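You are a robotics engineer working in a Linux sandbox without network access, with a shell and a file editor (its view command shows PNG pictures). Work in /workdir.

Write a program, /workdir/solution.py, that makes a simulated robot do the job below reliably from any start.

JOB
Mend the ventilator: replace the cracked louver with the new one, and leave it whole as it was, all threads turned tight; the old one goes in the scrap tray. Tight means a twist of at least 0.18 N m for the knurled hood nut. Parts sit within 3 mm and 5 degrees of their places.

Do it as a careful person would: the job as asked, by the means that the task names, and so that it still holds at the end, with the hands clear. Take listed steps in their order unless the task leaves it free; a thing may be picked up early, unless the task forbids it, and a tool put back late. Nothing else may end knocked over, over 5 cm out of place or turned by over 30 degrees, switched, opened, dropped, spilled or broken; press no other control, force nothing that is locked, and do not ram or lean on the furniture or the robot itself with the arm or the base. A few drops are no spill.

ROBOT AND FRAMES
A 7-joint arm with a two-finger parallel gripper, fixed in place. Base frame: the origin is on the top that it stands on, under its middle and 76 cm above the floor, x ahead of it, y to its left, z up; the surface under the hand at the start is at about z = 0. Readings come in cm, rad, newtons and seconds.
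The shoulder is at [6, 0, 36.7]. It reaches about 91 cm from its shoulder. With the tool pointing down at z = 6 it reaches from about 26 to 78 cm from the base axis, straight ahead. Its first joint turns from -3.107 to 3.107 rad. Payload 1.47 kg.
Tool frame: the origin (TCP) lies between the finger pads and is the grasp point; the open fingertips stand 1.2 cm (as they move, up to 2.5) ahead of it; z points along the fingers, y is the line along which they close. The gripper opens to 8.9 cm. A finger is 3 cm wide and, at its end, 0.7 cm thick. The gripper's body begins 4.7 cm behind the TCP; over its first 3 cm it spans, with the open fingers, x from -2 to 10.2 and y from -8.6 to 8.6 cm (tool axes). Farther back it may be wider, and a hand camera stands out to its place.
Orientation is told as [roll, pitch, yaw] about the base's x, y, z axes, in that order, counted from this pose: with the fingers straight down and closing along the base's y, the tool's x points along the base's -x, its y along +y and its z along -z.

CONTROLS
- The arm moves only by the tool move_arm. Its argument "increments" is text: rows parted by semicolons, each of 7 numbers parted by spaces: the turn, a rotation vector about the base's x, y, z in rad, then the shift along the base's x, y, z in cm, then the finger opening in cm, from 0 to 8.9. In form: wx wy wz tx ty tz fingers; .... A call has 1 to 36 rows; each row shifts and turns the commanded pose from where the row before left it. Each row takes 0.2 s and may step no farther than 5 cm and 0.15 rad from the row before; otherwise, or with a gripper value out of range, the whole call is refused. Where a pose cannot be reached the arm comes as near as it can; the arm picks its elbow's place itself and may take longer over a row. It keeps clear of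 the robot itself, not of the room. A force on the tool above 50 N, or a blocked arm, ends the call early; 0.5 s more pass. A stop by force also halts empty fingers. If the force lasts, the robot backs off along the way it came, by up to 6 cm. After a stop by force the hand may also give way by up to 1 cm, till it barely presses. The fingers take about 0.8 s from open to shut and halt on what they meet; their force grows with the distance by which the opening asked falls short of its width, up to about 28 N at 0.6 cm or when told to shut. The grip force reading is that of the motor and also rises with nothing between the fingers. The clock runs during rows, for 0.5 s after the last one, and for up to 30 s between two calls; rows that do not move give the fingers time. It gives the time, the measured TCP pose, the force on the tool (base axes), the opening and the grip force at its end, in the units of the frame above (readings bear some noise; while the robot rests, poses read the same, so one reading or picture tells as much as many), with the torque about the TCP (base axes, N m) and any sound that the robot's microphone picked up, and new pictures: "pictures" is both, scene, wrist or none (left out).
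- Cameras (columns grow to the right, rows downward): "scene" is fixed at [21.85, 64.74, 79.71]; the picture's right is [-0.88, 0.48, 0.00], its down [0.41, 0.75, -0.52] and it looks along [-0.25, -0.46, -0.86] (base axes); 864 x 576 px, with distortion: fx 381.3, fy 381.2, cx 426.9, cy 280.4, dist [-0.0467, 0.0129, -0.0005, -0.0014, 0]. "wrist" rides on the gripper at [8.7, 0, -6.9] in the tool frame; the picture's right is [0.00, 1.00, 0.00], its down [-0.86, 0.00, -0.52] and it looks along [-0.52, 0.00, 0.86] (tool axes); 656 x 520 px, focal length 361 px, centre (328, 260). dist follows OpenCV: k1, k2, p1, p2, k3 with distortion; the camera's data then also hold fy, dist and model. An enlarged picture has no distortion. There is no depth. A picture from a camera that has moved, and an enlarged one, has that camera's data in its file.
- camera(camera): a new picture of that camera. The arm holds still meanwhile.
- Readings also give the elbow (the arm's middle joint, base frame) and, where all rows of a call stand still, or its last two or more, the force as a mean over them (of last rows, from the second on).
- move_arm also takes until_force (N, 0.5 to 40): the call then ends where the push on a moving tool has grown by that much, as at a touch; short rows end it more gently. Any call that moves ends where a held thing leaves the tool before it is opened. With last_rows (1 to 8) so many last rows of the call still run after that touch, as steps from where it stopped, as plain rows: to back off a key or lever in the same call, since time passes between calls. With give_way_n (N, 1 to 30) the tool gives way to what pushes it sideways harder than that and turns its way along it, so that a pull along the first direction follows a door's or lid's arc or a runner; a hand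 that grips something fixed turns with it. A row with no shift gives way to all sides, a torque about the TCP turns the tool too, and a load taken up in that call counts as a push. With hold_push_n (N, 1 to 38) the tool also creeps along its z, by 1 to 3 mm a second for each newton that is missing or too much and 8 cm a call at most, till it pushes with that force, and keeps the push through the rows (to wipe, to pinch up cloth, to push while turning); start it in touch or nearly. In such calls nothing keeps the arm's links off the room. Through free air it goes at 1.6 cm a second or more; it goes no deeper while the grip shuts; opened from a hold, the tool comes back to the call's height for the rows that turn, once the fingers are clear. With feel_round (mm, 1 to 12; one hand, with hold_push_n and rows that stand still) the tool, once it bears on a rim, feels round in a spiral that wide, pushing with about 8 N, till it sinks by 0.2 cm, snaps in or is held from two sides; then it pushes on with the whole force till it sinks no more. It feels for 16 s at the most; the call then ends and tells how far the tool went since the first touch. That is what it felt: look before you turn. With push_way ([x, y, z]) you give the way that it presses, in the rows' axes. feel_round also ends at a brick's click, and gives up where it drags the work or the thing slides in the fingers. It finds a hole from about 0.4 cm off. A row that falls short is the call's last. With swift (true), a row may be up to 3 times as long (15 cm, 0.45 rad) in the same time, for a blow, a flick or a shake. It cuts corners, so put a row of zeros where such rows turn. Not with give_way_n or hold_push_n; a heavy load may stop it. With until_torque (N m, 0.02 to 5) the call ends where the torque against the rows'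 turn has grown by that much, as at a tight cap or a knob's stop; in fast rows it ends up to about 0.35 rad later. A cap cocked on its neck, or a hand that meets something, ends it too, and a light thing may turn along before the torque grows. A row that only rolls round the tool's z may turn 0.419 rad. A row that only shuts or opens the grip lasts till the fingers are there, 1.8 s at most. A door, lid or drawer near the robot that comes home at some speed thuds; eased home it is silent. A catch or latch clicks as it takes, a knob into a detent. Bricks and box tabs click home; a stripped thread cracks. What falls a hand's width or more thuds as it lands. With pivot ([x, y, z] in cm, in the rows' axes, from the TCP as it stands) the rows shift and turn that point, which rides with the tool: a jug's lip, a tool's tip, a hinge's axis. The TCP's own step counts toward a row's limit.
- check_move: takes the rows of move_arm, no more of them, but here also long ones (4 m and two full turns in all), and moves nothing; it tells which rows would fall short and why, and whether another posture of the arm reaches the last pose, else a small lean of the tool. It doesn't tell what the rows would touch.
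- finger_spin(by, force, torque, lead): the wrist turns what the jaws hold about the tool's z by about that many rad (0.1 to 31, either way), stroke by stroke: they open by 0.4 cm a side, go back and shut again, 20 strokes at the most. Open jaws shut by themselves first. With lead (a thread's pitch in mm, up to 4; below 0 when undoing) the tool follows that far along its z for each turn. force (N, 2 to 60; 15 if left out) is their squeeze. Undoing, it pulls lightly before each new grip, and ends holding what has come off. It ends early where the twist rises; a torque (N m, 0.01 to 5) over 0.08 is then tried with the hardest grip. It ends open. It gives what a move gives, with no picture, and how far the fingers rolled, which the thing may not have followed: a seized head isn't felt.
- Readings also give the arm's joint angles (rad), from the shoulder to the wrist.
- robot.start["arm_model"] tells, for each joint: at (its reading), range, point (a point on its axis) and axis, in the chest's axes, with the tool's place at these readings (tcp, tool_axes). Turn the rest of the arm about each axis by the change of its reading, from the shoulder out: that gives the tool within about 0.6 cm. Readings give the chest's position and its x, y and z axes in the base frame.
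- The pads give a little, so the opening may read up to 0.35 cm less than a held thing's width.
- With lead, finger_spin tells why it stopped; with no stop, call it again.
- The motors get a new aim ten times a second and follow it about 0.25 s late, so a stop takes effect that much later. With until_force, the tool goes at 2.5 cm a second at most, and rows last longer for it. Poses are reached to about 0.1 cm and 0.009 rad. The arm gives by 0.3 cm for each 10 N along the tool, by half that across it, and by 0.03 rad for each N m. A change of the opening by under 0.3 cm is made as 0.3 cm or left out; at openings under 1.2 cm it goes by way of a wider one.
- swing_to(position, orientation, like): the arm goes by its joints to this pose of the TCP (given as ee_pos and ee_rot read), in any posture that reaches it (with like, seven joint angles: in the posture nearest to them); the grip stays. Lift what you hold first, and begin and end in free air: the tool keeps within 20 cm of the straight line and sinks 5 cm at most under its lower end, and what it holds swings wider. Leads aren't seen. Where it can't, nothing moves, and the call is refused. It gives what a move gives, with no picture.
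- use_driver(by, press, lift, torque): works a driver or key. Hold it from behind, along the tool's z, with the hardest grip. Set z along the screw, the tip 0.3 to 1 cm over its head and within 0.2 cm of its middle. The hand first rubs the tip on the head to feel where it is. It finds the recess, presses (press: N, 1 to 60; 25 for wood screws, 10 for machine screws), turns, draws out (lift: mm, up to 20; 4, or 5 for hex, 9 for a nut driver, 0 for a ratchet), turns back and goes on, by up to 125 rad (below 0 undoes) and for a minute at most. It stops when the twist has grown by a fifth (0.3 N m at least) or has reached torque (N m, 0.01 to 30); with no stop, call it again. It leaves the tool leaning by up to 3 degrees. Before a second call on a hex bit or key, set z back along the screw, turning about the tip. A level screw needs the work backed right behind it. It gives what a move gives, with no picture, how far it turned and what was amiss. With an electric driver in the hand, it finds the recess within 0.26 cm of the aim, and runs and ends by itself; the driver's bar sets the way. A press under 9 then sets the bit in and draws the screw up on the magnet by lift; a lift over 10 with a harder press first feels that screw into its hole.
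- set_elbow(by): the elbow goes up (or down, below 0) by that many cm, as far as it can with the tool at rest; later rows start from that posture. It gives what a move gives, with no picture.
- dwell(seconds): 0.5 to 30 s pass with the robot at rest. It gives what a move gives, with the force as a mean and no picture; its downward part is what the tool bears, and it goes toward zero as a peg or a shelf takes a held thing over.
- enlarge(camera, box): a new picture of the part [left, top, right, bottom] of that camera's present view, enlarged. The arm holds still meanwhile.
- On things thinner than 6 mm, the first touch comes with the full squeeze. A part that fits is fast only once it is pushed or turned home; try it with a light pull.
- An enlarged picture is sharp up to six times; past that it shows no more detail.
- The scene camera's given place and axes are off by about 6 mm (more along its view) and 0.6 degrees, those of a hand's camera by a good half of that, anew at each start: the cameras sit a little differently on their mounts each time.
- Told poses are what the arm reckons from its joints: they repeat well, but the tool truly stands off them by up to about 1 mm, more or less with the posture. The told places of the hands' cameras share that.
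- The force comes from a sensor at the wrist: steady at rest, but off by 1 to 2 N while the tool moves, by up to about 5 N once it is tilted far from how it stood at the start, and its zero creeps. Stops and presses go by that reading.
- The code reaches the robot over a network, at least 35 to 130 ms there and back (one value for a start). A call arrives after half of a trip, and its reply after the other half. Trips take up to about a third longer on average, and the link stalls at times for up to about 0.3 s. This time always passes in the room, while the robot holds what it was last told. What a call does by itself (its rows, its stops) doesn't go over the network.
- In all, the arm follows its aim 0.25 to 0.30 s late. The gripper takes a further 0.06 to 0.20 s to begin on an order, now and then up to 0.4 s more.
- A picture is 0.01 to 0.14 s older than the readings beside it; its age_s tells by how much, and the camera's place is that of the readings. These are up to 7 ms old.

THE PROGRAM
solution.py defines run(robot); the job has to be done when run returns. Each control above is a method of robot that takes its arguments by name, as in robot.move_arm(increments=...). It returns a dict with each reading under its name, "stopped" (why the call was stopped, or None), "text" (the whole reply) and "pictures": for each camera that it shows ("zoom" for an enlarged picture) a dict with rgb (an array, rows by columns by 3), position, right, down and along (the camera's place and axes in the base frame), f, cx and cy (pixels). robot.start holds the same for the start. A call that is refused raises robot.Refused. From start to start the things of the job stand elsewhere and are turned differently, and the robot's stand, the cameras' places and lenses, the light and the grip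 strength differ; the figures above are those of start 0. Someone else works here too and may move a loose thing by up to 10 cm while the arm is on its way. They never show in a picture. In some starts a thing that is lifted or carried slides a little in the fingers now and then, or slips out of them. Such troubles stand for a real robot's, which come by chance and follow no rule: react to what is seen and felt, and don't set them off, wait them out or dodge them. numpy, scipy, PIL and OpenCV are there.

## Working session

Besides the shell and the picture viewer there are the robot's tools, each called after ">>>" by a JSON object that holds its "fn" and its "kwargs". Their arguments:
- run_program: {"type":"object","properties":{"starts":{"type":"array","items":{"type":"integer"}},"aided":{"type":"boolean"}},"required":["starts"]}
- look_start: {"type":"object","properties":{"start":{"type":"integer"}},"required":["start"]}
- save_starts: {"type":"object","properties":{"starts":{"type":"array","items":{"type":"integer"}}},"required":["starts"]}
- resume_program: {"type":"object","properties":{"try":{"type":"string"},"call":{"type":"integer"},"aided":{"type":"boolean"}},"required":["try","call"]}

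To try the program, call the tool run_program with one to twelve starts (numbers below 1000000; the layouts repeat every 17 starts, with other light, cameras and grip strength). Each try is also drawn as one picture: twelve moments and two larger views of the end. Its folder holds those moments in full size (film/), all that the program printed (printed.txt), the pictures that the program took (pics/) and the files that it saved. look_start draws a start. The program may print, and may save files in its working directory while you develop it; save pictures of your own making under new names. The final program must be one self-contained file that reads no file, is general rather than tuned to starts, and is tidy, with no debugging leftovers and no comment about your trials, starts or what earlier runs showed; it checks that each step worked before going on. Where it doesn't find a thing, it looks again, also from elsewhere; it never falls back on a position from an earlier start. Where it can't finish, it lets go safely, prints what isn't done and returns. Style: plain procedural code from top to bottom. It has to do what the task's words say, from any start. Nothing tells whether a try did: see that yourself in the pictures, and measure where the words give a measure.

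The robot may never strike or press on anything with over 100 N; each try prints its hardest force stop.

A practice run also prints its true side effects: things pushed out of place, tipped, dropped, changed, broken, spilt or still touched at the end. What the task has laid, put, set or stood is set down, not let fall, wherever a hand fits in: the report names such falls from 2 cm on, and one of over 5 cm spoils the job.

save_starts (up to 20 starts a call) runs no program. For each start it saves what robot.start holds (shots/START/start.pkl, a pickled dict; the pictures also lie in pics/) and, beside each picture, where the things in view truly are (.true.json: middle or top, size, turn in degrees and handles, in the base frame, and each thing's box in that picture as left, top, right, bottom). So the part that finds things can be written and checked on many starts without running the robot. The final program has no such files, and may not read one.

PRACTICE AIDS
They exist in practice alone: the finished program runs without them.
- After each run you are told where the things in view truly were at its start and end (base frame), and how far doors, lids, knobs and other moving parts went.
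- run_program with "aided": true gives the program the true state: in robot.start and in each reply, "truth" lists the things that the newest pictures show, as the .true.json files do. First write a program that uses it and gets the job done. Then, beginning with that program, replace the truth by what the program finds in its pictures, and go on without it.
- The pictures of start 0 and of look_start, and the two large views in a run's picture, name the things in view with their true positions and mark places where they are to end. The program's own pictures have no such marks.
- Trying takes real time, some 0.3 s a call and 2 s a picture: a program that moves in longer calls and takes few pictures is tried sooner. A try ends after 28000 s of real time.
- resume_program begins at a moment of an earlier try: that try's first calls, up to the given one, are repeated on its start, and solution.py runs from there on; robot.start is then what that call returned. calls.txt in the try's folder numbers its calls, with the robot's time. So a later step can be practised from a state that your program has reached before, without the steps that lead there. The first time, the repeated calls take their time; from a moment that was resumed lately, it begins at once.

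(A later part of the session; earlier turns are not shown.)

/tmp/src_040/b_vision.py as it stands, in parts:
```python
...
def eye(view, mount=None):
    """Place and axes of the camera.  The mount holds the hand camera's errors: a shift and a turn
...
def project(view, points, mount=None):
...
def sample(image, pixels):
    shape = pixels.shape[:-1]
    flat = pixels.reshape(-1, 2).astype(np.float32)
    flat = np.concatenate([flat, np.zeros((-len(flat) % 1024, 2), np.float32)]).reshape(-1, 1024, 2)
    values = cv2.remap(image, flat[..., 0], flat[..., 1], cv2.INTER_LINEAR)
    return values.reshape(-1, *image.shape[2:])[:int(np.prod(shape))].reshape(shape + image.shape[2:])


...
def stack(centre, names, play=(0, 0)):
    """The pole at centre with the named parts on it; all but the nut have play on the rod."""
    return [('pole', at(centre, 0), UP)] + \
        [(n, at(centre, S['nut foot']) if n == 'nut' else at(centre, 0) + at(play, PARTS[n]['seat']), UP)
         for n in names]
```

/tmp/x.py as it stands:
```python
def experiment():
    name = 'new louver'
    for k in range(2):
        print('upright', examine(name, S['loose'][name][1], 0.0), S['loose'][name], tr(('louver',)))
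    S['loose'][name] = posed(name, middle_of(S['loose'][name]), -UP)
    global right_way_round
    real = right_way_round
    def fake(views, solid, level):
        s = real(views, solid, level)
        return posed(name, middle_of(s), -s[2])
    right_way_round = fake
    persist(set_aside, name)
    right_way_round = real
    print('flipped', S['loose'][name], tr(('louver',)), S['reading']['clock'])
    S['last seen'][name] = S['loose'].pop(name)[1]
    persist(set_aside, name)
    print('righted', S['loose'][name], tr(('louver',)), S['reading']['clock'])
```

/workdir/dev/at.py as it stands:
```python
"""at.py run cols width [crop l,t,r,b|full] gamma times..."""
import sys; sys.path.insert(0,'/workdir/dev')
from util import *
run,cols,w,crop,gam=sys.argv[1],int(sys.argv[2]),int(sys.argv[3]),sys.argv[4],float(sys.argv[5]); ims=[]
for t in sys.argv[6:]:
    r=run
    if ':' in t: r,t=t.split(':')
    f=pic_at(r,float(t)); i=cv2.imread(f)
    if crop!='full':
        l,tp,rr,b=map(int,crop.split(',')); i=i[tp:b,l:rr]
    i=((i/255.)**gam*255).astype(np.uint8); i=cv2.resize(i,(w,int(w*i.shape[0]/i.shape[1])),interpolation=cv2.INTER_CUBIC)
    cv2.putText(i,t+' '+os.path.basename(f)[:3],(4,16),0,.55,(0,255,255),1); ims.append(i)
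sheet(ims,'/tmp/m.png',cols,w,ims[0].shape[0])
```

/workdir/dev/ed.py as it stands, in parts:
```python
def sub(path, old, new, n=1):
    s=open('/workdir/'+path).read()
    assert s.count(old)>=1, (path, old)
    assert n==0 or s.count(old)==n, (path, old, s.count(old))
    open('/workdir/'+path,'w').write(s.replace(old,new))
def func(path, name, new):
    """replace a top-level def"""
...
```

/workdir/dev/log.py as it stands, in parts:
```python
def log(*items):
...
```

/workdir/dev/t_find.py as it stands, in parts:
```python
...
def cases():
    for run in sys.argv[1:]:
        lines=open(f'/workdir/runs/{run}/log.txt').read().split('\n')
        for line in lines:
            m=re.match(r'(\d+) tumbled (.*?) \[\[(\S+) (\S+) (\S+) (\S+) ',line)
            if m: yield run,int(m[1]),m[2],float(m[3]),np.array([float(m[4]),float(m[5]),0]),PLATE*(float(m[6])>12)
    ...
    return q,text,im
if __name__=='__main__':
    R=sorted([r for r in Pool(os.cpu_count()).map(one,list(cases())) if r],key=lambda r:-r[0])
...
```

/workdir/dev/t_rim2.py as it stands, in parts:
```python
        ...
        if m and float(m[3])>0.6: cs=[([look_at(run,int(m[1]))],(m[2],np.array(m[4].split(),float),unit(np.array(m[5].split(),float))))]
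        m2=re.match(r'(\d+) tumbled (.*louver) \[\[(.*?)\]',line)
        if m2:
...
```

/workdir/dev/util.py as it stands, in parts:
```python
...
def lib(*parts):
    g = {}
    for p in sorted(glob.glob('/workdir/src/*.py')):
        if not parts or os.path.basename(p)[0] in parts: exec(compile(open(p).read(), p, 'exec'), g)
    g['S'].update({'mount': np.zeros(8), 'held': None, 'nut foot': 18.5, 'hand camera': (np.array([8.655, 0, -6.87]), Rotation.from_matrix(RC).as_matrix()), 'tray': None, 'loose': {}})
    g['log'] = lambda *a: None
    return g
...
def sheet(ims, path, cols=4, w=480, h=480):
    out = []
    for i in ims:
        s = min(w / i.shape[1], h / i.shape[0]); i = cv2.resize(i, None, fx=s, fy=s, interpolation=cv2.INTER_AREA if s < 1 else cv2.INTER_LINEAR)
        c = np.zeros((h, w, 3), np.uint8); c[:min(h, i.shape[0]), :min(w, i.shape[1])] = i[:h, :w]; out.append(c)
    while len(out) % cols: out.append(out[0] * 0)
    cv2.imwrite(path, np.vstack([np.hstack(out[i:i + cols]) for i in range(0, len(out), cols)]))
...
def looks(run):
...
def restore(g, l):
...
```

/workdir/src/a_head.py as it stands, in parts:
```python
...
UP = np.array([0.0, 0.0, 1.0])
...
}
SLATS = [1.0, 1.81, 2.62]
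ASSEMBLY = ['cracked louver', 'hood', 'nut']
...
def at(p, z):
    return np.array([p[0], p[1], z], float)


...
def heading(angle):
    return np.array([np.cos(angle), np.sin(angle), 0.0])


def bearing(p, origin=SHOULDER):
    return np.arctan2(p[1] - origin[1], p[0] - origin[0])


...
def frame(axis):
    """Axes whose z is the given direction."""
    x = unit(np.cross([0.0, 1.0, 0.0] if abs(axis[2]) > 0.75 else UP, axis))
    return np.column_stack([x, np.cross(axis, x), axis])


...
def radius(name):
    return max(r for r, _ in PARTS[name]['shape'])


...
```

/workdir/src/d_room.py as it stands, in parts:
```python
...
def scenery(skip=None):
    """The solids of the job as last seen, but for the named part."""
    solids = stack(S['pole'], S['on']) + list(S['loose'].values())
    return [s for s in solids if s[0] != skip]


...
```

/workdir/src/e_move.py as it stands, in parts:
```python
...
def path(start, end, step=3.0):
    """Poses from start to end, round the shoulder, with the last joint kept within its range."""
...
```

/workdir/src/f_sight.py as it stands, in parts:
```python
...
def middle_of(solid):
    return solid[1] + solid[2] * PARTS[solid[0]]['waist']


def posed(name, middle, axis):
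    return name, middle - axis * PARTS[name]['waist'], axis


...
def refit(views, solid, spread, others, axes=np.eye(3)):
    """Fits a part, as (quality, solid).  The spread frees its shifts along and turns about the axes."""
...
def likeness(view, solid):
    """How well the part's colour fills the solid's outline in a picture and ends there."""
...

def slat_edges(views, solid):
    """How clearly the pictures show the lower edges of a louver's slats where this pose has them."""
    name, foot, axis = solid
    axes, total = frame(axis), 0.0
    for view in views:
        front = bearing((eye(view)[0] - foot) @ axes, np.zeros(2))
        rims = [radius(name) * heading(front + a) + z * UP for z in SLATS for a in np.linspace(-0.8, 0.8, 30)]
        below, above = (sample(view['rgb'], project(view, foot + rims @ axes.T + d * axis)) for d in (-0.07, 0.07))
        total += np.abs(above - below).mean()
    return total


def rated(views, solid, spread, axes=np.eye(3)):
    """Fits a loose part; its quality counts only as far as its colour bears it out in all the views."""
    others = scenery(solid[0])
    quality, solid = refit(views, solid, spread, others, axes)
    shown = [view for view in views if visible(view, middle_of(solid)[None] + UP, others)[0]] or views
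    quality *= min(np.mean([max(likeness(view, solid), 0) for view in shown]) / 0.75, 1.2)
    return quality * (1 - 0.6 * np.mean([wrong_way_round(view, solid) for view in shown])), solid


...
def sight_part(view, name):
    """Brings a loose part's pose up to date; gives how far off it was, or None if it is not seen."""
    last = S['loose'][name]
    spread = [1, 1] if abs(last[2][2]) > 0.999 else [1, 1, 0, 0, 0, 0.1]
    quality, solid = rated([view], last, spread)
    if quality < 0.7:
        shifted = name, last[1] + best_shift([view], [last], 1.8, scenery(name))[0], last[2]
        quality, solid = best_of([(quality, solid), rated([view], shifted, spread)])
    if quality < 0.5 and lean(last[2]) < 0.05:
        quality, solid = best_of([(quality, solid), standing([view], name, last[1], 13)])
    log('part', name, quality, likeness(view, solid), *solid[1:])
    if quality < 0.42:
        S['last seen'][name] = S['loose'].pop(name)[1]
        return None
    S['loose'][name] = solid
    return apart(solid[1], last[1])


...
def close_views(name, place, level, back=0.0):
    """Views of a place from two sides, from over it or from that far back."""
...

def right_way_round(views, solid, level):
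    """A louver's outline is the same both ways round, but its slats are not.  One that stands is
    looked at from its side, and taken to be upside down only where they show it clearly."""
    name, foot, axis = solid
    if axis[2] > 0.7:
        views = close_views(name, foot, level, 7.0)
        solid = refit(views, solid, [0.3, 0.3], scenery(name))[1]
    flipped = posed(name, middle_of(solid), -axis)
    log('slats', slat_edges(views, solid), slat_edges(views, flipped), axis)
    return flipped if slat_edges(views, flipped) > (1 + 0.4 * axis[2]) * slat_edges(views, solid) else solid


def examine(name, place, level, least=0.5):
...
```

>>> {"fn": "run_program", "kwargs": {"starts": [129,122,4,12], "aided": true}}

```text
start 129: the program ran to its end; ended at 311 s after 181 calls; force stops 0; side effects: none; picture: runs/042_start129/film.png
truly, at the start (base frame, cm): cover pole middle [52.3, -17.8, 9.9], turned 179.0 degrees; louver middle [48.8, 10.4, 1.7], turned 41.0 degrees; rain hood middle [52.3, -17.8, 16.9], turned 179.0 degrees; knurled hood nut middle [52.3, -17.8, 19.7], turned 179.0 degrees; cracked louver middle [52.3, -17.8, 14.2], turned 179.0 degrees; scrap tray top [68.5, -14.0, 0.4], turned -180.0 degrees; cover pole leaflet middle [20.6, -27.2, 13.3], turned -166.0 degrees
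truly, at the end (base frame, cm): cover pole middle [52.3, -17.8, 9.9], turned 179.0 degrees; louver middle [46.1, 0.0, 1.7], turned 180.0 degrees; rain hood middle [52.3, -17.8, 16.9], turned 179.0 degrees; knurled hood nut middle [52.3, -17.8, 19.7], turned 179.0 degrees; cracked louver middle [52.3, -17.8, 14.2], turned 179.0 degrees; scrap tray top [68.5, -14.0, 0.4], turned -180.0 degrees; scrap tray middle [68.5, -14.0, 1.4], turned -180.0 degrees
upright True ('new louver', array([48.76520828, 10.500087  ,  0.        ]), array([0., 0., 1.])) [([48.8, 10.4, 1.7], 0)]
upright True ('new louver', array([48.76686136, 10.50223455,  0.        ]), array([0., 0., 1.])) [([48.8, 10.4, 1.7], 0)]
flipped ('new louver', array([5.60682930e+01, 2.61577943e-02, 0.00000000e+00]), array([0., 0., 1.])) [] 175.1
righted ('new louver', array([ 4.60347678e+01, -1.33975512e-02,  0.00000000e+00]), array([0., 0., 1.])) [([46.1, 0.0, 1.7], 0)] 307.6
Stopped: experiment over. Not done: take the nut off; take the hood off; put the cracked louver in the scrap tray; put the new louver on; put the hood on; screw the nut on tight.

start 122: the program ran to its end; ended at 324 s after 185 calls; force stops 0; side effects: none; picture: runs/042_start122/film.png
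truly, at the start (base frame, cm): cover pole middle [45.0, 25.2, 9.9], turned -126.0 degrees; louver middle [25.8, 17.6, 1.7], turned -16.0 degrees; rain hood middle [45.0, 25.2, 16.9], turned -126.0 degrees; knurled hood nut middle [45.0, 25.2, 19.7], turned -126.0 degrees; cracked louver middle [45.0, 25.2, 14.2], turned -126.0 degrees; scrap tray top [61.9, 35.0, 0.4], turned -135.0 degrees; cover pole leaflet middle [32.5, -16.7, 13.3], turned -141.0 degrees
truly, at the end (base frame, cm): cover pole middle [45.0, 25.2, 9.9], turned -126.0 degrees; louver middle [58.1, 12.0, 1.7], turned 11.0 degrees; rain hood middle [45.0, 25.2, 16.9], turned -126.0 degrees; knurled hood nut middle [45.0, 25.2, 19.7], turned -126.0 degrees; cracked louver middle [45.0, 25.2, 14.2], turned -126.0 degrees; scrap tray top [61.9, 35.0, 0.4], turned -135.0 degrees; scrap tray middle [61.9, 35.0, 1.4], turned -135.0 degrees; blue canvas swatch middle [77.6, -5.2, 1.5], turned 135.0 degrees; grey canvas swatch middle [71.6, -11.2, 1.5], turned 135.0 degrees; teal canvas swatch middle [83.6, 0.8, 1.5], turned 135.0 degrees; swatch rest middle [80.6, -2.1, 0.7], turned 135.0 degrees
upright True ('new louver', array([25.80888351, 17.62794362,  0.        ]), array([0., 0., 1.])) [([25.8, 17.6, 1.7], 0)]
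upright True ('new louver', array([25.76047184, 17.68722236,  0.        ]), array([0., 0., 1.])) [([25.8, 17.6, 1.7], 0)]
flipped ('new louver', array([58.06239682, 12.00181219,  0.        ]), array([0., 0., 1.])) [([58.1, 12.0, 1.7], 180)] 181.3
righted ('new louver', array([58.06490578, 12.05173595,  0.        ]), array([0., 0., 1.])) [([58.1, 12.0, 1.7], 0)] 321.0
Stopped: experiment over. Not done: take the nut off; take the hood off; put the cracked louver in the scrap tray; put the new louver on; put the hood on; screw the nut on tight.

start 4: the program ran to its end; ended at 377 s after 180 calls; force stops 0; side effects: none; picture: runs/042_start4/film.png
truly, at the start (base frame, cm): cover pole middle [56.0, 9.5, 9.9], turned -114.0 degrees; louver middle [45.3, 19.0, 1.7], turned 111.0 degrees; rain hood middle [56.0, 9.5, 16.9], turned -114.0 degrees; knurled hood nut middle [56.0, 9.5, 19.7], turned -114.0 degrees; cracked louver middle [56.0, 9.5, 14.2], turned -114.0 degrees; scrap tray top [58.3, 31.5, 0.4], turned -135.0 degrees; cover pole leaflet middle [28.5, -22.0, 13.3], turned -142.0 degrees
truly, at the end (base frame, cm): cover pole middle [56.0, 9.5, 9.9], turned -114.0 degrees; louver middle [40.1, 20.0, 1.7], turned 22.0 degrees; rain hood middle [56.0, 9.5, 16.9], turned -114.0 degrees; knurled hood nut middle [56.0, 9.5, 19.7], turned -114.0 degrees; cracked louver middle [56.0, 9.5, 14.2], turned -114.0 degrees; scrap tray top [58.3, 31.5, 0.4], turned -135.0 degrees; scrap tray middle [58.3, 31.5, 1.4], turned -135.0 degrees
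upright True ('new louver', array([45.21876189, 18.86167118,  0.        ]), array([0., 0., 1.])) [([38.2, 15.4, 1.7], 0)]
upright False ('new louver', array([45.21876189, 18.86167118,  0.        ]), array([0., 0., 1.])) [([38.2, 15.4, 1.7], 0)]
Trying again: the new louver is not where it was
flipped ('new louver', array([40.0134587 , 19.95911747,  0.        ]), array([0., 0., 1.])) [] 204.9
Trying again: the new louver is not where it was
Trying again: the new louver is not where it was
righted ('new louver', array([40.03023733, 19.99779658,  0.        ]), array([0., 0., 1.])) [([40.1, 20.0, 1.7], 180)] 374.2
Stopped: experiment over. Not done: take the nut off; take the hood off; put the cracked louver in the scrap tray; put the new louver on; put the hood on; screw the nut on tight.

start 12: the program ran to its end; ended at 474 s after 188 calls; force stops 0; side effects: none; picture: runs/042_start12/film.png
truly, at the start (base frame, cm): cover pole middle [49.3, 21.9, 9.9], turned -120.0 degrees; louver middle [28.1, 21.6, 1.7], turned -66.0 degrees; rain hood middle [49.3, 21.9, 16.9], turned -120.0 degrees; knurled hood nut middle [49.3, 21.9, 19.7], turned -120.0 degrees; cracked louver middle [49.3, 21.9, 14.2], turned -120.0 degrees; scrap tray top [54.8, 42.1, 0.4], turned -135.0 degrees; scrap tray middle [54.8, 42.1, 1.4], turned -135.0 degrees
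truly, at the end (base frame, cm): cover pole middle [49.3, 21.9, 9.9], turned -120.0 degrees; louver middle [36.7, 36.2, 2.7], turned 98.0 degrees; rain hood middle [49.3, 21.9, 16.9], turned -120.0 degrees; knurled hood nut middle [49.3, 21.9, 19.7], turned -120.0 degrees; cracked louver middle [49.3, 21.9, 14.2], turned -120.0 degrees; scrap tray top [54.8, 42.1, 0.4], turned -135.0 degrees; scrap tray middle [54.8, 42.1, 1.4], turned -135.0 degrees
upright True ('new louver', array([28.25528071, 21.58889856,  0.12317259]), array([-0.00683563, -0.00696841,  0.99995236])) [([23.2, 24.6, 1.7], 0)]
upright True ('new louver', array([23.2170828, 24.635828 ,  0.       ]), array([0., 0., 1.])) [([23.2, 24.6, 1.7], 0)]
Trying again: the new louver is not where it was
Trying again: the new louver is not where it was
Trying again: the new louver is not where it was
Trying again: the new louver is not where it was
Trying again: the new louver is not where it was
Trying again: the new louver is not where it was
Trying again: the new louver is not where it was
Trying again: the new louver is not where it was
Trying again: the new louver is not where it was
Trying again: the new louver is not where it was
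Stopped: the new louver could not be brought to its place. Not done: take the nut off; take the hood off; put the cracked louver in the scrap tray; put the new louver on; put the hood on; screw the nut on tight.
```

```bash
cd /workdir && for s in 129 122; do grep slats runs/042_start$s/log.txt; done; for s in 4 12; do echo == $s; grep -v bore runs/042_start$s/log.txt | cut -c1-170 | grep -v 'held?' | grep -v '  free' | head -70; done
```

```text
53 slats 14.25 14.34 [0.00 0.00 1.00]
75 slats 14.62 11.56 [0.00 0.00 1.00]
118 slats 34.66 140.50 [1.00 0.01 0.00]
216 slats 8.17 26.82 [0.00 0.00 1.00]
254 slats 34.48 190.59 [-0.89 -0.46 0.00]
59 slats 22.86 14.92 [0.00 0.00 1.00]
84 slats 20.65 17.39 [0.00 0.00 1.00]
126 slats 194.83 27.42 [0.20 0.98 0.00]
227 slats 8.01 34.50 [0.00 0.00 1.00]
266 slats 34.92 185.93 [0.18 0.98 0.00]
== 4
31 mount [56.01 9.52 0.09 -0.33 -0.00 0.00 -0.00 0.00 -0.00 -0.00] 0.89
31 pole [56.00 9.49 0.01 0.02] 0.78
31 tray [58.21 31.54 0.00] 0.76 0.98
31 new louver 0.97 [new louver [45.26 19.02 0.00] [0.00 0.00 1.00]]
43 tumbled new louver [[0.68 45.30 18.90 1.70 0.00 0.00 1.00] [0.31 45.30 19.70 2.70 -0.03 -1.00 0.00] [0.31 45.30 19.70 2.70 0.03 1.00 0.00] [0.26 46.10 19.50 2.70 0.89 
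52 slats 1.64 1.62 [0.00 0.00 1.00]
62 tumbled new louver []
62 STEP new louver set_aside
66 part new louver 0.00 0.00 [43.43 17.49 3.40] [0.00 0.00 -1.00]
66 TROUBLE the new louver is not where it was [45.58 21.54 7.46] 7.99 
84 pole [56.06 9.52 0.01 0.04] 0.92
84 on rod new louver 0.00 0.58 12.50
84 on rod new louver 0.00 0.40 12.50
84 on rod new louver 0.00 0.39 12.50
84 spots [[1.08 38.00 15.50 0.00] [0.58 54.50 11.00 12.50] [0.49 57.00 9.00 0.00] [0.51 53.00 2.50 0.00] [0.54 61.50 4.00 0.00] [0.63 47.00 -14.50 0.00] [0.55 68.50 4.50 
96 tumbled new louver [[0.69 38.10 15.40 1.70 0.00 0.00 1.00] [0.32 38.80 15.10 2.70 -0.87 0.49 0.00] [0.32 38.80 15.10 2.70 0.87 -0.49 0.00] [0.31 39.00 15.40 2.70 1.00 
109 slats 34.05 4.39 [-0.01 -0.00 1.00]
119 part new louver 0.83 0.75 [38.21 15.46 3.54] [0.01 0.00 -1.00]
126 held new louver 0.80 [-0.77 -0.00 -0.16] [0.43 0.00 0.90]
133 park [40.00 20.00 0.00] True
138 set down new louver 0.05
151 tumbled new louver [[0.84 39.20 20.50 2.70 0.13 -0.99 0.00] [0.84 39.20 20.50 2.70 -0.13 0.99 0.00] [0.33 39.60 20.70 2.70 -0.87 -0.49 0.00] [0.31 39.50 20.30 2.70 1.
151 slats 35.96 131.94 [0.13 -0.99 0.00]
151 TRUTH [[[39.30 20.60 2.70] 90]] [new louver [39.02 22.21 2.70] [0.13 -0.99 0.00]]
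156 part new louver 0.90 0.97 [39.11 22.29 2.70] [0.11 -0.99 0.00]
164 held new louver 0.77 [-1.49 0.00 1.95] [0.90 0.00 -0.43]
169 park [40.00 20.00 0.00] True
174 set down new louver -0.00
179 part new louver 0.88 0.99 [39.95 20.14 0.00] [0.00 0.00 1.00]
179 TRUTH [[[40.00 20.10 1.70] 180]] [new louver [39.95 20.14 0.00] [0.00 0.00 1.00]]
185 part new louver 1.00 0.99 [39.92 20.05 0.00] [0.00 0.00 1.00]
193 held new louver 0.81 [0.04 0.00 2.88] [0.00 0.00 -1.00]
196 park [40.00 20.00 0.00] True
201 set down new louver 0.10
205 part new louver 0.87 0.99 [40.01 19.96 0.00] [0.00 0.00 1.00]
205 TRUTH [] [new louver [40.01 19.96 0.00] [0.00 0.00 1.00]]
205 STEP new louver set_aside
224 spots [[1.06 40.00 20.00 0.00] [0.68 54.50 11.00 12.50] [0.57 39.00 -4.00 0.00] [0.60 70.50 5.50 0.00] [0.49 63.50 13.00 0.00] [0.54 31.00 -11.00 0.00] [0.53 66.00 -1
236 tumbled new louver [[0.79 40.00 20.00 1.70 0.00 0.00 1.00] [0.31 40.80 20.50 2.70 0.86 0.52 0.00] [0.30 40.90 19.60 2.70 0.88 -0.47 0.00] [0.30 40.90 19.60 2.70 -0.88
249 slats 18.80 30.82 [0.00 0.00 1.00]
257 part new louver 0.38 0.57 [39.98 19.97 3.40] [0.00 0.00 -1.00]
257 TROUBLE the new louver is not where it was [42.37 21.37 7.45] 7.99 
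276 spots [[1.06 40.00 20.00 0.00] [0.68 55.00 11.50 12.50] [0.53 39.50 -4.00 0.00] [0.49 59.50 11.00 0.00] [0.61 70.50 5.00 0.00] [0.55 47.50 -14.50 0.00] [0.53 66.00 -1
289 tumbled new louver [[0.87 40.10 19.90 1.70 0.00 0.00 1.00] [0.32 40.20 20.80 2.70 -0.04 -1.00 0.00] [0.32 40.20 20.80 2.70 0.04 1.00 0.00] [0.30 40.50 20.40 2.70 -0.8
298 slats 17.91 28.11 [0.00 0.00 1.00]
304 part new louver 0.34 0.54 [39.95 19.95 3.40] [0.00 0.00 -1.00]
304 TROUBLE the new louver is not where it was [42.35 21.36 7.46] 7.99 
323 spots [[1.06 40.00 20.00 0.00] [0.68 54.50 11.00 12.50] [0.56 39.00 -4.00 0.00] [0.61 70.50 5.00 0.00] [0.48 59.50 11.00 0.00] [0.49 63.50 13.00 0.00] [0.56 47.50 -14
336 tumbled new louver [[0.90 40.00 20.00 1.70 0.00 0.00 1.00] [0.29 40.80 20.40 2.70 0.87 0.50 0.00] [0.28 40.80 20.00 2.70 1.00 -0.03 0.00] [0.28 40.90 19.60 2.70 0.88 
348 slats 21.00 28.82 [0.00 0.00 1.00]
354 part new louver 0.83 1.00 [39.99 19.98 0.00] [0.00 0.00 1.00]
361 held new louver 0.80 [-0.00 0.00 2.90] [0.00 -0.00 -1.00]
365 park [40.00 20.00 0.00] True
370 set down new louver 0.07
374 part new louver 0.84 0.99 [40.03 20.00 0.00] [0.00 0.00 1.00]
374 TRUTH [[[40.10 20.00 1.70] 180]] [new louver [40.03 20.00 0.00] [0.00 0.00 1.00]]
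== 12
30 mount [49.30 21.94 -0.16 0.00 0.24 0.01 -0.01 0.00 -0.00 0.00] 0.90
30 pole [49.30 21.92 -0.01 0.01] 0.81
30 tray [54.92 42.22 0.00] 0.80 0.96
30 new louver 0.97 [new louver [28.04 21.74 0.00] [0.00 0.00 1.00]]
43 tumbled new louver [[0.70 28.10 21.60 1.70 0.00 0.00 1.00] [0.35 28.10 22.70 2.70 0.02 1.00 0.00] [0.34 28.50 22.40 2.70 0.49 0.87 0.00] [0.32 27.80 22.40 2.70 -0.53 0
54 slats 2.38 2.32 [-0.01 -0.01 1.00]
62 tumbled new louver [[0.96 23.20 24.70 1.70 0.00 0.00 1.00] [0.39 24.00 25.00 2.70 0.88 0.47 0.00] [0.34 24.00 24.60 2.70 1.00 -0.02 0.00] [0.34 24.00 24.60 2.70 -1.00 
70 slats 25.04 12.33 [0.00 0.00 1.00]
70 STEP new louver set_aside
76 part new louver 0.87 0.81 [23.21 24.62 3.40] [0.00 0.00 -1.00]
84 held new louver 0.75 [-0.66 -0.00 -0.19] [0.44 -0.00 0.90]
91 park [36.00 36.00 0.00] True
96 set down new louver -0.00
110 tumbled new louver [[0.69 36.80 36.20 2.70 -0.99 -0.14 0.00] [0.69 36.80 36.20 2.70 0.99 0.14 0.00] [0.32 36.50 36.30 2.70 0.03 1.00 0.00] [0.32 36.40 36.30 2.70 0.46
110 slats 38.62 108.48 [-0.99 -0.14 0.00]
110 TRUTH [[[36.70 36.20 2.70] 90]] [new louver [38.45 36.42 2.70] [-0.99 -0.14 0.00]]
117 part new louver 0.42 0.40 [38.51 36.49 2.70] [-0.99 -0.14 0.00]
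117 TROUBLE the new louver is not where it was [34.05 35.75 8.35] 8.01 
134 spots [[0.98 36.50 36.00 0.00] [0.74 38.50 4.50 0.00] [0.58 50.50 23.50 12.50] [0.77 61.50 -0.50 0.00] [0.61 56.00 12.00 0.00] [0.72 46.00 -6.50 0.00] [0.50 48.00 10.
147 tumbled new louver [[0.92 36.80 36.20 2.70 -0.99 -0.14 0.00] [0.92 36.80 36.20 2.70 0.99 0.14 0.00] [0.39 36.80 36.20 2.70 0.52 -0.85 0.00] [0.32 36.40 36.00 1.70 0.0
147 slats 38.29 144.05 [-0.99 -0.14 0.00]
157 part new louver 0.35 0.36 [38.53 36.50 2.70] [-0.99 -0.15 0.00]
157 TROUBLE the new louver is not where it was [33.96 35.71 8.28] 8.01 
174 spots [[0.98 36.50 36.00 0.00] [0.75 38.50 4.50 0.00] [0.58 50.50 23.50 12.50] [0.75 61.50 -0.50 0.00] [0.61 56.00 12.00 0.00] [0.71 46.00 -6.50 0.00] [0.50 48.00 10.
187 tumbled new louver [[0.89 36.80 36.20 2.70 -0.99 -0.14 0.00] [0.88 36.80 36.20 2.70 0.99 0.14 0.00] [0.38 36.70 36.20 2.70 0.52 -0.86 0.00] [0.38 36.10 36.30 1.70 0.0
187 slats 38.90 145.21 [-0.99 -0.14 0.00]
197 part new louver 0.36 0.39 [38.49 36.49 2.70] [-0.99 -0.14 0.00]
197 TROUBLE the new louver is not where it was [34.13 35.79 8.33] 8.01 
214 spots [[0.99 36.50 36.00 0.00] [0.74 38.50 4.50 0.00] [0.57 47.50 23.00 12.50] [0.78 61.50 -0.50 0.00] [0.61 56.00 11.50 0.00] [0.71 46.00 -7.00 0.00] [0.63 27.50 -3.
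227 tumbled new louver [[0.93 36.80 36.20 2.70 0.99 0.14 0.00] [0.93 36.80 36.20 2.70 -0.99 -0.14 0.00] [0.39 36.80 35.90 2.70 -0.91 -0.42 0.00] [0.34 36.20 36.20 1.70 0.
227 slats 141.97 39.61 [0.99 0.14 0.00]
236 part new louver 0.36 0.37 [38.53 36.47 2.70] [-0.99 -0.15 -0.00]
236 TROUBLE the new louver is not where it was [33.97 35.76 8.36] 8.01 
253 spots [[0.98 36.50 36.00 0.00] [0.75 38.50 4.50 0.00] [0.57 50.50 23.50 12.50] [0.61 56.00 12.00 0.00] [0.74 61.50 -0.50 0.00] [0.74 46.00 -7.00 0.00] [0.50 48.00 10.
266 tumbled new louver [[0.95 36.80 36.20 2.70 -0.99 -0.14 0.00] [0.94 36.80 36.20 2.70 0.99 0.14 0.00] [0.41 36.70 36.20 2.70 0.52 -0.86 0.00] [0.35 36.30 36.10 1.70 0.0
266 slats 37.81 144.14 [-0.99 -0.14 0.00]
275 part new louver 0.36 0.39 [38.54 36.48 2.70] [-0.99 -0.15 0.00]
275 TROUBLE the new louver is not where it was [34.09 35.83 8.37] 8.01 
292 spots [[0.99 36.50 36.00 0.00] [0.74 38.50 4.50 0.00] [0.57 50.50 23.50 12.50] [0.78 61.50 -0.50 0.00] [0.61 56.00 11.50 0.00] [0.73 46.00 -7.00 0.00] [0.51 48.00 10.
305 tumbled new louver [[0.86 36.80 36.20 2.70 0.99 0.14 0.00] [0.85 36.80 36.20 2.70 -0.99 -0.14 0.00] [0.32 36.30 36.00 1.70 0.00 0.00 1.00] [0.21 34.50 35.50 2.70 -0.8
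305 slats 145.43 38.74 [0.99 0.14 0.00]
314 part new louver 0.37 0.37 [38.50 36.48 2.70] [-0.99 -0.14 -0.00]
314 TROUBLE the new louver is not where it was [33.92 35.72 8.28] 8.01 
331 spots [[0.99 36.50 36.00 0.00] [0.74 38.50 4.50 0.00] [0.57 47.50 23.00 12.50] [0.75 61.50 -1.00 0.00] [0.61 56.00 12.00 0.00] [0.72 46.00 -7.00 0.00] [0.50 48.00 10.
344 tumbled new louver [[0.97 36.80 36.20 2.70 -0.99 -0.14 0.00] [0.95 36.80 36.20 2.70 0.99 0.14 0.00] [0.37 36.70 36.20 2.70 0.52 -0.86 0.00] [0.33 36.40 36.00 1.70 0.0
344 slats 38.42 146.01 [-0.99 -0.14 0.00]
353 part new louver 0.39 0.38 [38.49 36.49 2.70] [-0.99 -0.15 0.00]
353 TROUBLE the new louver is not where it was [34.02 35.79 8.31] 8.01 
370 spots [[0.98 36.50 36.00 0.00] [0.74 38.50 4.50 0.00] [0.58 50.50 23.50 12.50] [0.76 61.50 -0.50 0.00] [0.61 56.00 12.00 0.00] [0.73 46.00 -6.50 0.00] [0.50 48.00 10.
383 tumbled new louver [[0.95 36.70 36.20 2.70 -0.99 -0.14 0.00] [0.94 36.70 36.20 2.70 0.99 0.14 0.00] [0.35 36.10 36.20 1.70 0.00 0.00 1.00] [0.22 34.50 35.50 2.70 -0.8
383 slats 35.86 131.08 [-0.99 -0.14 0.00]
392 part new louver 0.42 0.40 [38.49 36.49 2.70] [-0.99 -0.14 0.00]
392 TROUBLE the new louver is not where it was [34.15 35.75 8.35] 8.01 
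410 spots [[0.99 36.50 36.00 0.00] [0.74 38.50 4.50 0.00] [0.58 47.50 23.00 12.50] [0.77 61.50 -0.50 0.00] [0.74 46.00 -6.50 0.00] [0.60 56.00 11.50 0.00] [0.50 48.00 10.
423 tumbled new louver [[0.94 36.80 36.20 2.70 -0.99 -0.14 0.00] [0.94 36.80 36.20 2.70 0.99 0.14 0.00] [0.31 36.30 36.00 1.70 0.00 0.00 1.00] [0.21 34.50 35.50 2.70 0.89
423 slats 38.47 145.23 [-0.99 -0.14 0.00]
432 part new louver 0.39 0.38 [38.49 36.48 2.70] [-0.99 -0.14 0.00]
432 TROUBLE the new louver is not where it was [34.03 35.74 8.29] 8.01 
449 spots [[1.00 36.50 36.00 0.00] [0.74 38.50 4.50 0.00] [0.57 50.50 23.50 12.50] [0.79 61.50 -0.50 0.00] [0.61 56.00 11.50 0.00] [0.73 46.00 -7.00 0.00] [0.60 32.50 0.5
462 tumbled new louver [[0.96 36.70 36.20 2.70 -0.99 -0.14 0.00] [0.96 36.70 36.20 2.70 0.99 0.14 0.00] [0.33 36.30 36.10 1.70 0.00 0.00 1.00] [0.21 34.50 35.50 2.70 0.89
462 slats 36.43 127.85 [-0.99 -0.14 0.00]
471 part new louver 0.41 0.39 [38.53 36.46 2.70] [-0.99 -0.14 0.00]
471 TROUBLE the new louver is not where it was [33.99 35.81 8.31] 8.01 
```

```bash
cd /workdir && python3 dev/at.py 042_start12 4 320 full 1.0 117 157 042_start4:257 042_start4:304 042_start4:243 042_start4:249 042_start129:48 042_start129:53 && cp /tmp/m.png /tmp/m1.png && cat > dev/t_rim.py <<'E'
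import sys; sys.path.insert(0,'/workdir/dev')
from util import *
import re
np.set_printoptions(suppress=True,precision=2,linewidth=200)
g=lib(); S=g['S']; globals().update({k:v for k,v in g.items() if not k.startswith('__')})
def unwrap(v,s):
    name,foot,axis=s; A=frame(axis); c=(eye(v)[0]-foot)@A; a0=np.arctan2(c[1],c[0])
    a=a0+np.linspace(-0.9,0.9,50); z=np.arange(-0.3,3.7,0.02)[::-1]
    P=np.stack([2.7*np.cos(a)[None]+0*z[:,None],2.7*np.sin(a)[None]+0*z[:,None],z[:,None]+0*a[None]],-1)
    return sample(v['rgb'],project(v,foot+P@A.T)), np.degrees(np.arctan2(c[2]-1.7,np.hypot(*c[:2])-2.7))
def cases():
  for run in ['042_start129','042_start122','042_start4','042_start12']:
    last=None
    for line in open(f'/workdir/runs/{run}/log.txt'):
        m=re.match(r'(\d+) tumbled (.*louver) \[\[(.*?)\]',line)
        if m: last=np.array(m[3].split(),float)
        m=re.match(r'(\d+) slats (\S+) (\S+) \[(.*)\]',line)
        if m and float(m[4].split()[2])>0.7 and float(m[2])>3:
            t=int(m[1]); L=[l for l in looks(run) if l['t']<t+0.6][-2:]
            V=[restore(g,l) for l in L]
            s=refit(V,('new louver',at(last[1:3],0),UP),[.3,.3],[])[1]
            yield run,t,V,s
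if __name__=='__main__':
  ims=[]
  for run,t,V,s in cases():
    for v in V:
        u,el=unwrap(v,s)
        im=cv2.resize((np.clip(u[...,::-1]/255,0,1)**1.5*255).astype(np.uint8),None,fx=2,fy=1.6); cv2.putText(im,'%s %d %.0f'%(run[9:],t,el),(2,12),0,.42,(0,255,255))
        for z in SLATS: cv2.line(im,(0,int((3.68-z)/0.02*1.6)),(8,int((3.68-z)/0.02*1.6)),(0,255,0))
        ims.append(im)
  sheet(ims,'/tmp/m.png',12,104,320)
E
python3 dev/t_rim.py
```

```text
(no output)
```

View /tmp/m1.png

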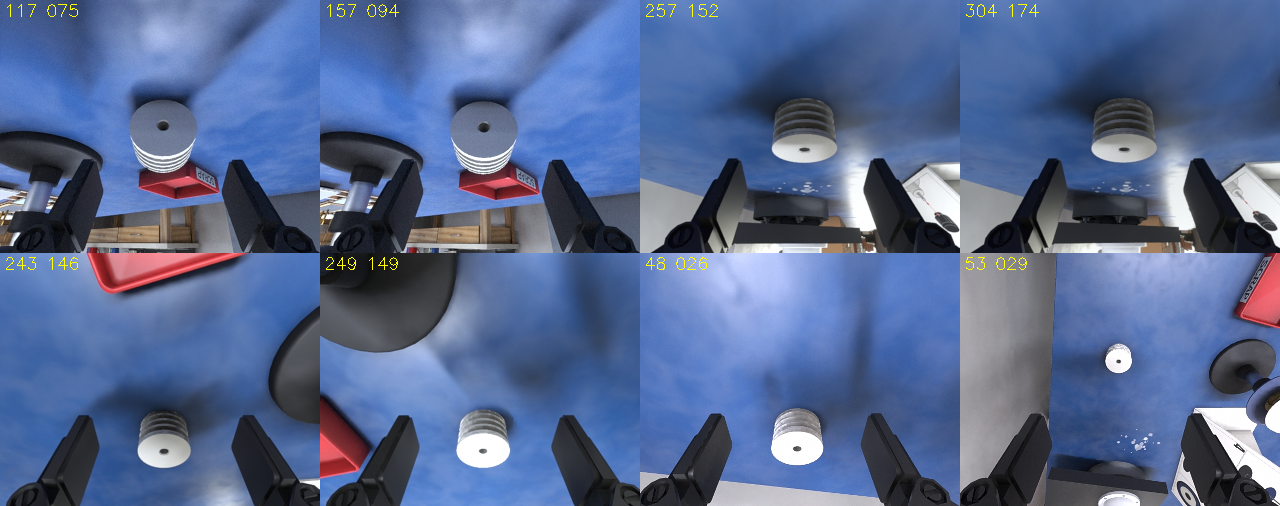

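View /tmp/m.png

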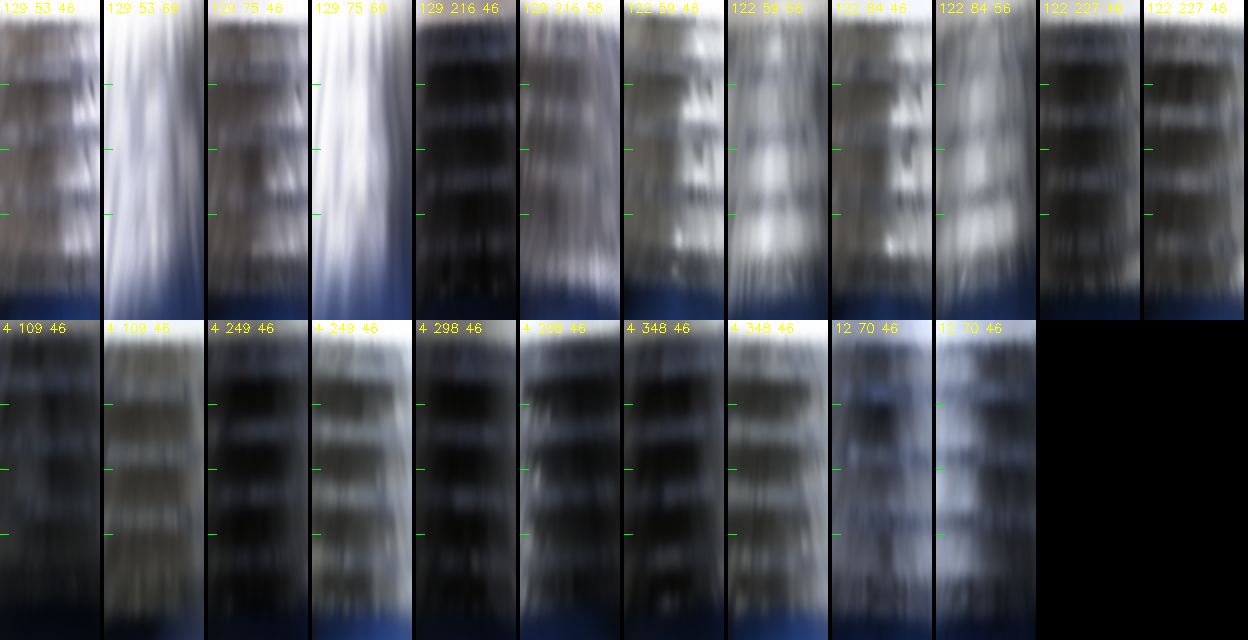

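```bash
cd /workdir && python3 - <<'E'
import sys; sys.path.insert(0,'dev')
from ed import *
func('src/f_sight.py','slat_edges','''
def slat_rims(views, solid):
    """How much a louver's side looks like the rims of slats where this pose has them.  Lying, they
    catch more light than the gaps; standing, they take on the table's blue."""
    name, foot, axis = solid
    axes, colours = frame(axis), []
    for view in views:
        front = bearing((eye(view)[0] - foot) @ axes, np.zeros(2))
        rims = [radius(name) * heading(front + a) + z * UP for z in SLATS for a in np.linspace(-0.8, 0.8, 30)]
        colours.append(sample(view['rgb'], project(view, foot + rims @ axes.T)))
    red, _, blue = np.log(np.concatenate(colours) + 10).mean(0)
    return blue - red * (abs(axis[2]) > 0.7)
''')
sub('src/a_head.py',"SLATS = [1.0, 1.81, 2.62]","SLATS = [1.14, 1.94, 2.75]              # heights of the rims of a louver's slats")
E
sed -i 's/slat_edges/slat_rims/g; s/(b\/a)/(a-b)/; s/print(.%.2f.%(a-b)/print("%.3f"%(a-b)/' dev/t_rim2.py
python3 dev/t_rim2.py | sort -n > /tmp/o.txt; grep -v 042_start12\  /tmp/o.txt | head -48; echo; tail -5 /tmp/o.txt
python3 - <<'E'
import sys; sys.path.insert(0,'/workdir/dev')
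from t_rim import *
for run,t,V,s in cases():
    print(run,t,[round(slat_rims([v],s)-slat_rims([v],posed(s[0],middle_of(s),-s[2])),3) for v in V])
E
```

```text
-0.549 042_start122 266 tumbled new louver 0.85 2 [0.18 0.98 0.  ] 4.8 5.4
-0.427 042_start122 132 part new louver 1. 0.89 1 [-0.2  -0.98  0.  ] 5.1 5.5
-0.416 042_start129 254 tumbled new louver 0.86 2 [-0.89 -0.46  0.  ] 5.1 5.5
-0.406 042_start129 118 tumbled new louver 0.71 2 [1.   0.01 0.  ] 5.1 5.5
-0.357 042_start4 151 tumbled new louver 0.70 2 [ 0.13 -0.99  0.  ] 5.1 5.4
-0.296 041_start125 427 tumbled new louver 0.76 2 [ 0.14 -0.99  0.  ] 5.2 5.5
-0.220 042_start129 126 part new louver 0. 0.84 1 [ 1. -0.  0.] 5.1 5.3
-0.121 042_start4 119 part new louver 0. 0.83 1 [ 0.01 -0.   -1.  ] 0.0 0.1
-0.096 041_start125 438 part new louver 0. 0.83 1 [ 0.12 -0.99  0.  ] 5.3 5.4
-0.080 042_start122 91 part new louver 0.9 0.77 1 [ 0.  0. -1.] 0.0 0.1
-0.066 042_start129 83 part new louver 0.9 0.68 1 [ 0.  0. -1.] -0.0 0.0
-0.040 042_start122 181 part new louver 1. 0.85 1 [0. 0. 1.] 0.0 0.1
-0.032 042_start122 160 part new louver 1. 0.88 1 [0. 0. 1.] 0.0 0.0
-0.032 042_start129 154 part new louver 1. 0.86 1 [0. 0. 1.] 0.0 0.1
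-0.025 042_start129 175 part new louver 0. 0.83 1 [0. 0. 1.] 0.0 0.1
-0.024 042_start129 205 tumbled new louver 0.68 2 [0. 0. 1.] 0.1 0.1
-0.022 042_start129 59 tumbled new louver  0.90 2 [0. 0. 1.] 0.1 0.1
-0.021 041_start125 478 part new louver 0. 0.83 1 [0. 0. 1.] 0.1 0.1
-0.021 042_start4 205 part new louver 0. 0.73 1 [0. 0. 1.] 0.1 0.1
-0.021 042_start4 354 part new louver 0. 0.69 1 [0. 0. 1.] 0.1 0.1
-0.020 042_start4 374 part new louver 0. 0.70 1 [0. 0. 1.] 0.1 0.1
-0.019 042_start4 185 part new louver 1. 0.83 1 [0. 0. 1.] 0.1 0.1
-0.018 042_start129 40 tumbled new louver  0.89 2 [0. 0. 1.] 0.0 0.1
-0.014 042_start122 294 part new louver 0. 0.77 1 [0. 0. 1.] 0.0 0.0
-0.013 042_start129 281 part new louver 0. 0.65 1 [0. 0. 1.] 0.1 0.1
-0.012 041_start125 466 part new louver 0. 0.75 1 [0. 0. 1.] 0.1 0.1
-0.012 042_start4 289 tumbled new louver 0.74 2 [0. 0. 1.] 0.1 0.1
-0.011 042_start122 216 tumbled new louver 0.85 2 [0. 0. 1.] 0.0 0.0
-0.011 042_start4 179 part new louver 0. 0.71 1 [0. 0. 1.] 0.1 0.1
-0.010 042_start4 236 tumbled new louver 0.66 2 [0. 0. 1.] 0.1 0.1
-0.008 042_start4 336 tumbled new louver 0.75 2 [0. 0. 1.] 0.1 0.1
-0.006 042_start122 154 part new louver 0. 0.82 1 [0. 0. 1.] 0.0 0.0
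-0.001 035_start130 250 part new louver 0. 0.88 1 [0. 0. 1.] -0.0 -0.0
0.005 035_start131 282 tumbled new louver 0.65 2 [0. 0. 1.] -0.0 -0.0
0.007 042_start129 148 part new louver 0. 0.66 1 [0. 0. 1.] 0.1 0.1
0.008 035_start126 232 part new louver 0. 0.75 1 [0. 0. 1.] 0.0 0.0
0.010 042_start4 96 tumbled new louver  0.58 2 [0. 0. 1.] 0.1 0.0
0.012 032_start124 261 part new louver 0. 0.60 1 [0. 0. 1.] 0.1 0.1
0.012 042_start122 47 tumbled new louver  0.72 2 [0. 0. 1.] 0.0 0.0
0.012 042_start4 43 tumbled new louver  0.59 2 [0. 0. 1.] 0.1 0.1
0.013 042_start122 72 tumbled new louver  0.74 2 [0. 0. 1.] 0.0 0.0
0.014 032_start121 260 part new louver 0. 0.72 1 [0. 0. 1.] -0.0 -0.0
0.023 035_start128 241 part new louver 0. 0.86 1 [0. 0. 1.] -0.0 -0.0
0.025 035_start127 242 part new louver 0. 0.67 1 [0. 0. 1.] 0.0 0.0
0.025 035_start132 241 part new louver 0. 0.72 1 [0. 0. 1.] 0.0 0.0
0.027 032_start118 260 part new louver 0. 0.77 1 [0. 0. 1.] 0.1 0.0
0.029 032_start122 271 part new louver 0. 0.81 1 [0. 0. 1.] 0.1 0.0
0.030 035_start135 246 part new louver 0. 0.75 1 [0. 0. 1.] 0.1 0.1

0.141 035_start129 564 part new louver 0. 0.82 1 [0. 0. 1.] 0.2 0.0
0.210 042_start12 227 tumbled new louver 0.78 2 [0.99 0.14 0.  ] 5.5 5.3
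0.220 042_start122 272 part new louver 1. 0.88 1 [-0.18 -0.98  0.  ] 5.5 5.3
0.227 042_start12 305 tumbled new louver 0.72 2 [0.99 0.14 0.  ] 5.5 5.3
0.603 042_start122 126 tumbled new louver 0.86 2 [0.2  0.98 0.  ] 5.5 4.9
042_start129 53 [np.float32(0.049), np.float32(-0.011)]
042_start129 75 [np.float32(0.054), np.float32(-0.018)]
042_start129 216 [np.float32(-0.098), np.float32(-0.021)]
042_start122 59 [np.float32(0.013), np.float32(0.028)]
042_start122 84 [np.float32(0.044), np.float32(0.01)]
042_start122 227 [np.float32(-0.069), np.float32(-0.067)]
042_start4 109 [np.float32(0.004), np.float32(0.067)]
042_start4 249 [np.float32(-0.12), np.float32(-0.059)]
042_start4 298 [np.float32(-0.108), np.float32(-0.096)]
042_start4 348 [np.float32(-0.125), np.float32(-0.059)]
042_start12 70 [np.float32(0.073), np.float32(0.061)]
```

```bash
cd /workdir && python3 - <<'E'
import sys; sys.path.insert(0,'dev')
from ed import *
func('src/f_sight.py','right_way_round','''
def right_way_round(views, solid, level):
    """A louver's outline is the same both ways round, but its slats are not.  One that stands has
    to be looked at from its side."""
    name, foot, axis = solid
    if axis[2] > 0.7:
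        views = close_views(name, foot, level, 7.0) or views
        solid = refit(views, solid, [0.3, 0.3], scenery(name))[1]
    flipped = posed(name, middle_of(solid), -solid[2])
    log('slats', 100 * (slat_rims(views, solid) - slat_rims(views, flipped)), axis)
    return flipped if slat_rims(views, flipped) > slat_rims(views, solid) + 0.025 else solid
''')
sub('src/f_sight.py','''def rated(views, solid, spread, axes=np.eye(3)):
    """Fits a loose part; its quality counts only as far as its colour bears it out in all the views."""
''','''def rated(views, solid, spread, axes=np.eye(3), trust=0.0):
    """Fits a loose part.  Beyond the share that is taken on trust, its quality counts only as far
    as its colour bears it out in all the views."""
''')
sub('src/f_sight.py',"quality *= min(np.mean([max(likeness(view, solid), 0) for view in shown]) / 0.75, 1.2)",
 "quality *= np.clip(np.mean([max(likeness(view, solid), 0) for view in shown]) / 0.75, trust, 1.2)")
sub('src/f_sight.py',"    quality, solid = rated([view], last, spread)\n","    quality, solid = rated([view], last, spread, trust=0.7)\n")
E
python3 dev/build.py dev/log.py dev/x_drop.py /tmp/x.py
```

```text
(no output)
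```

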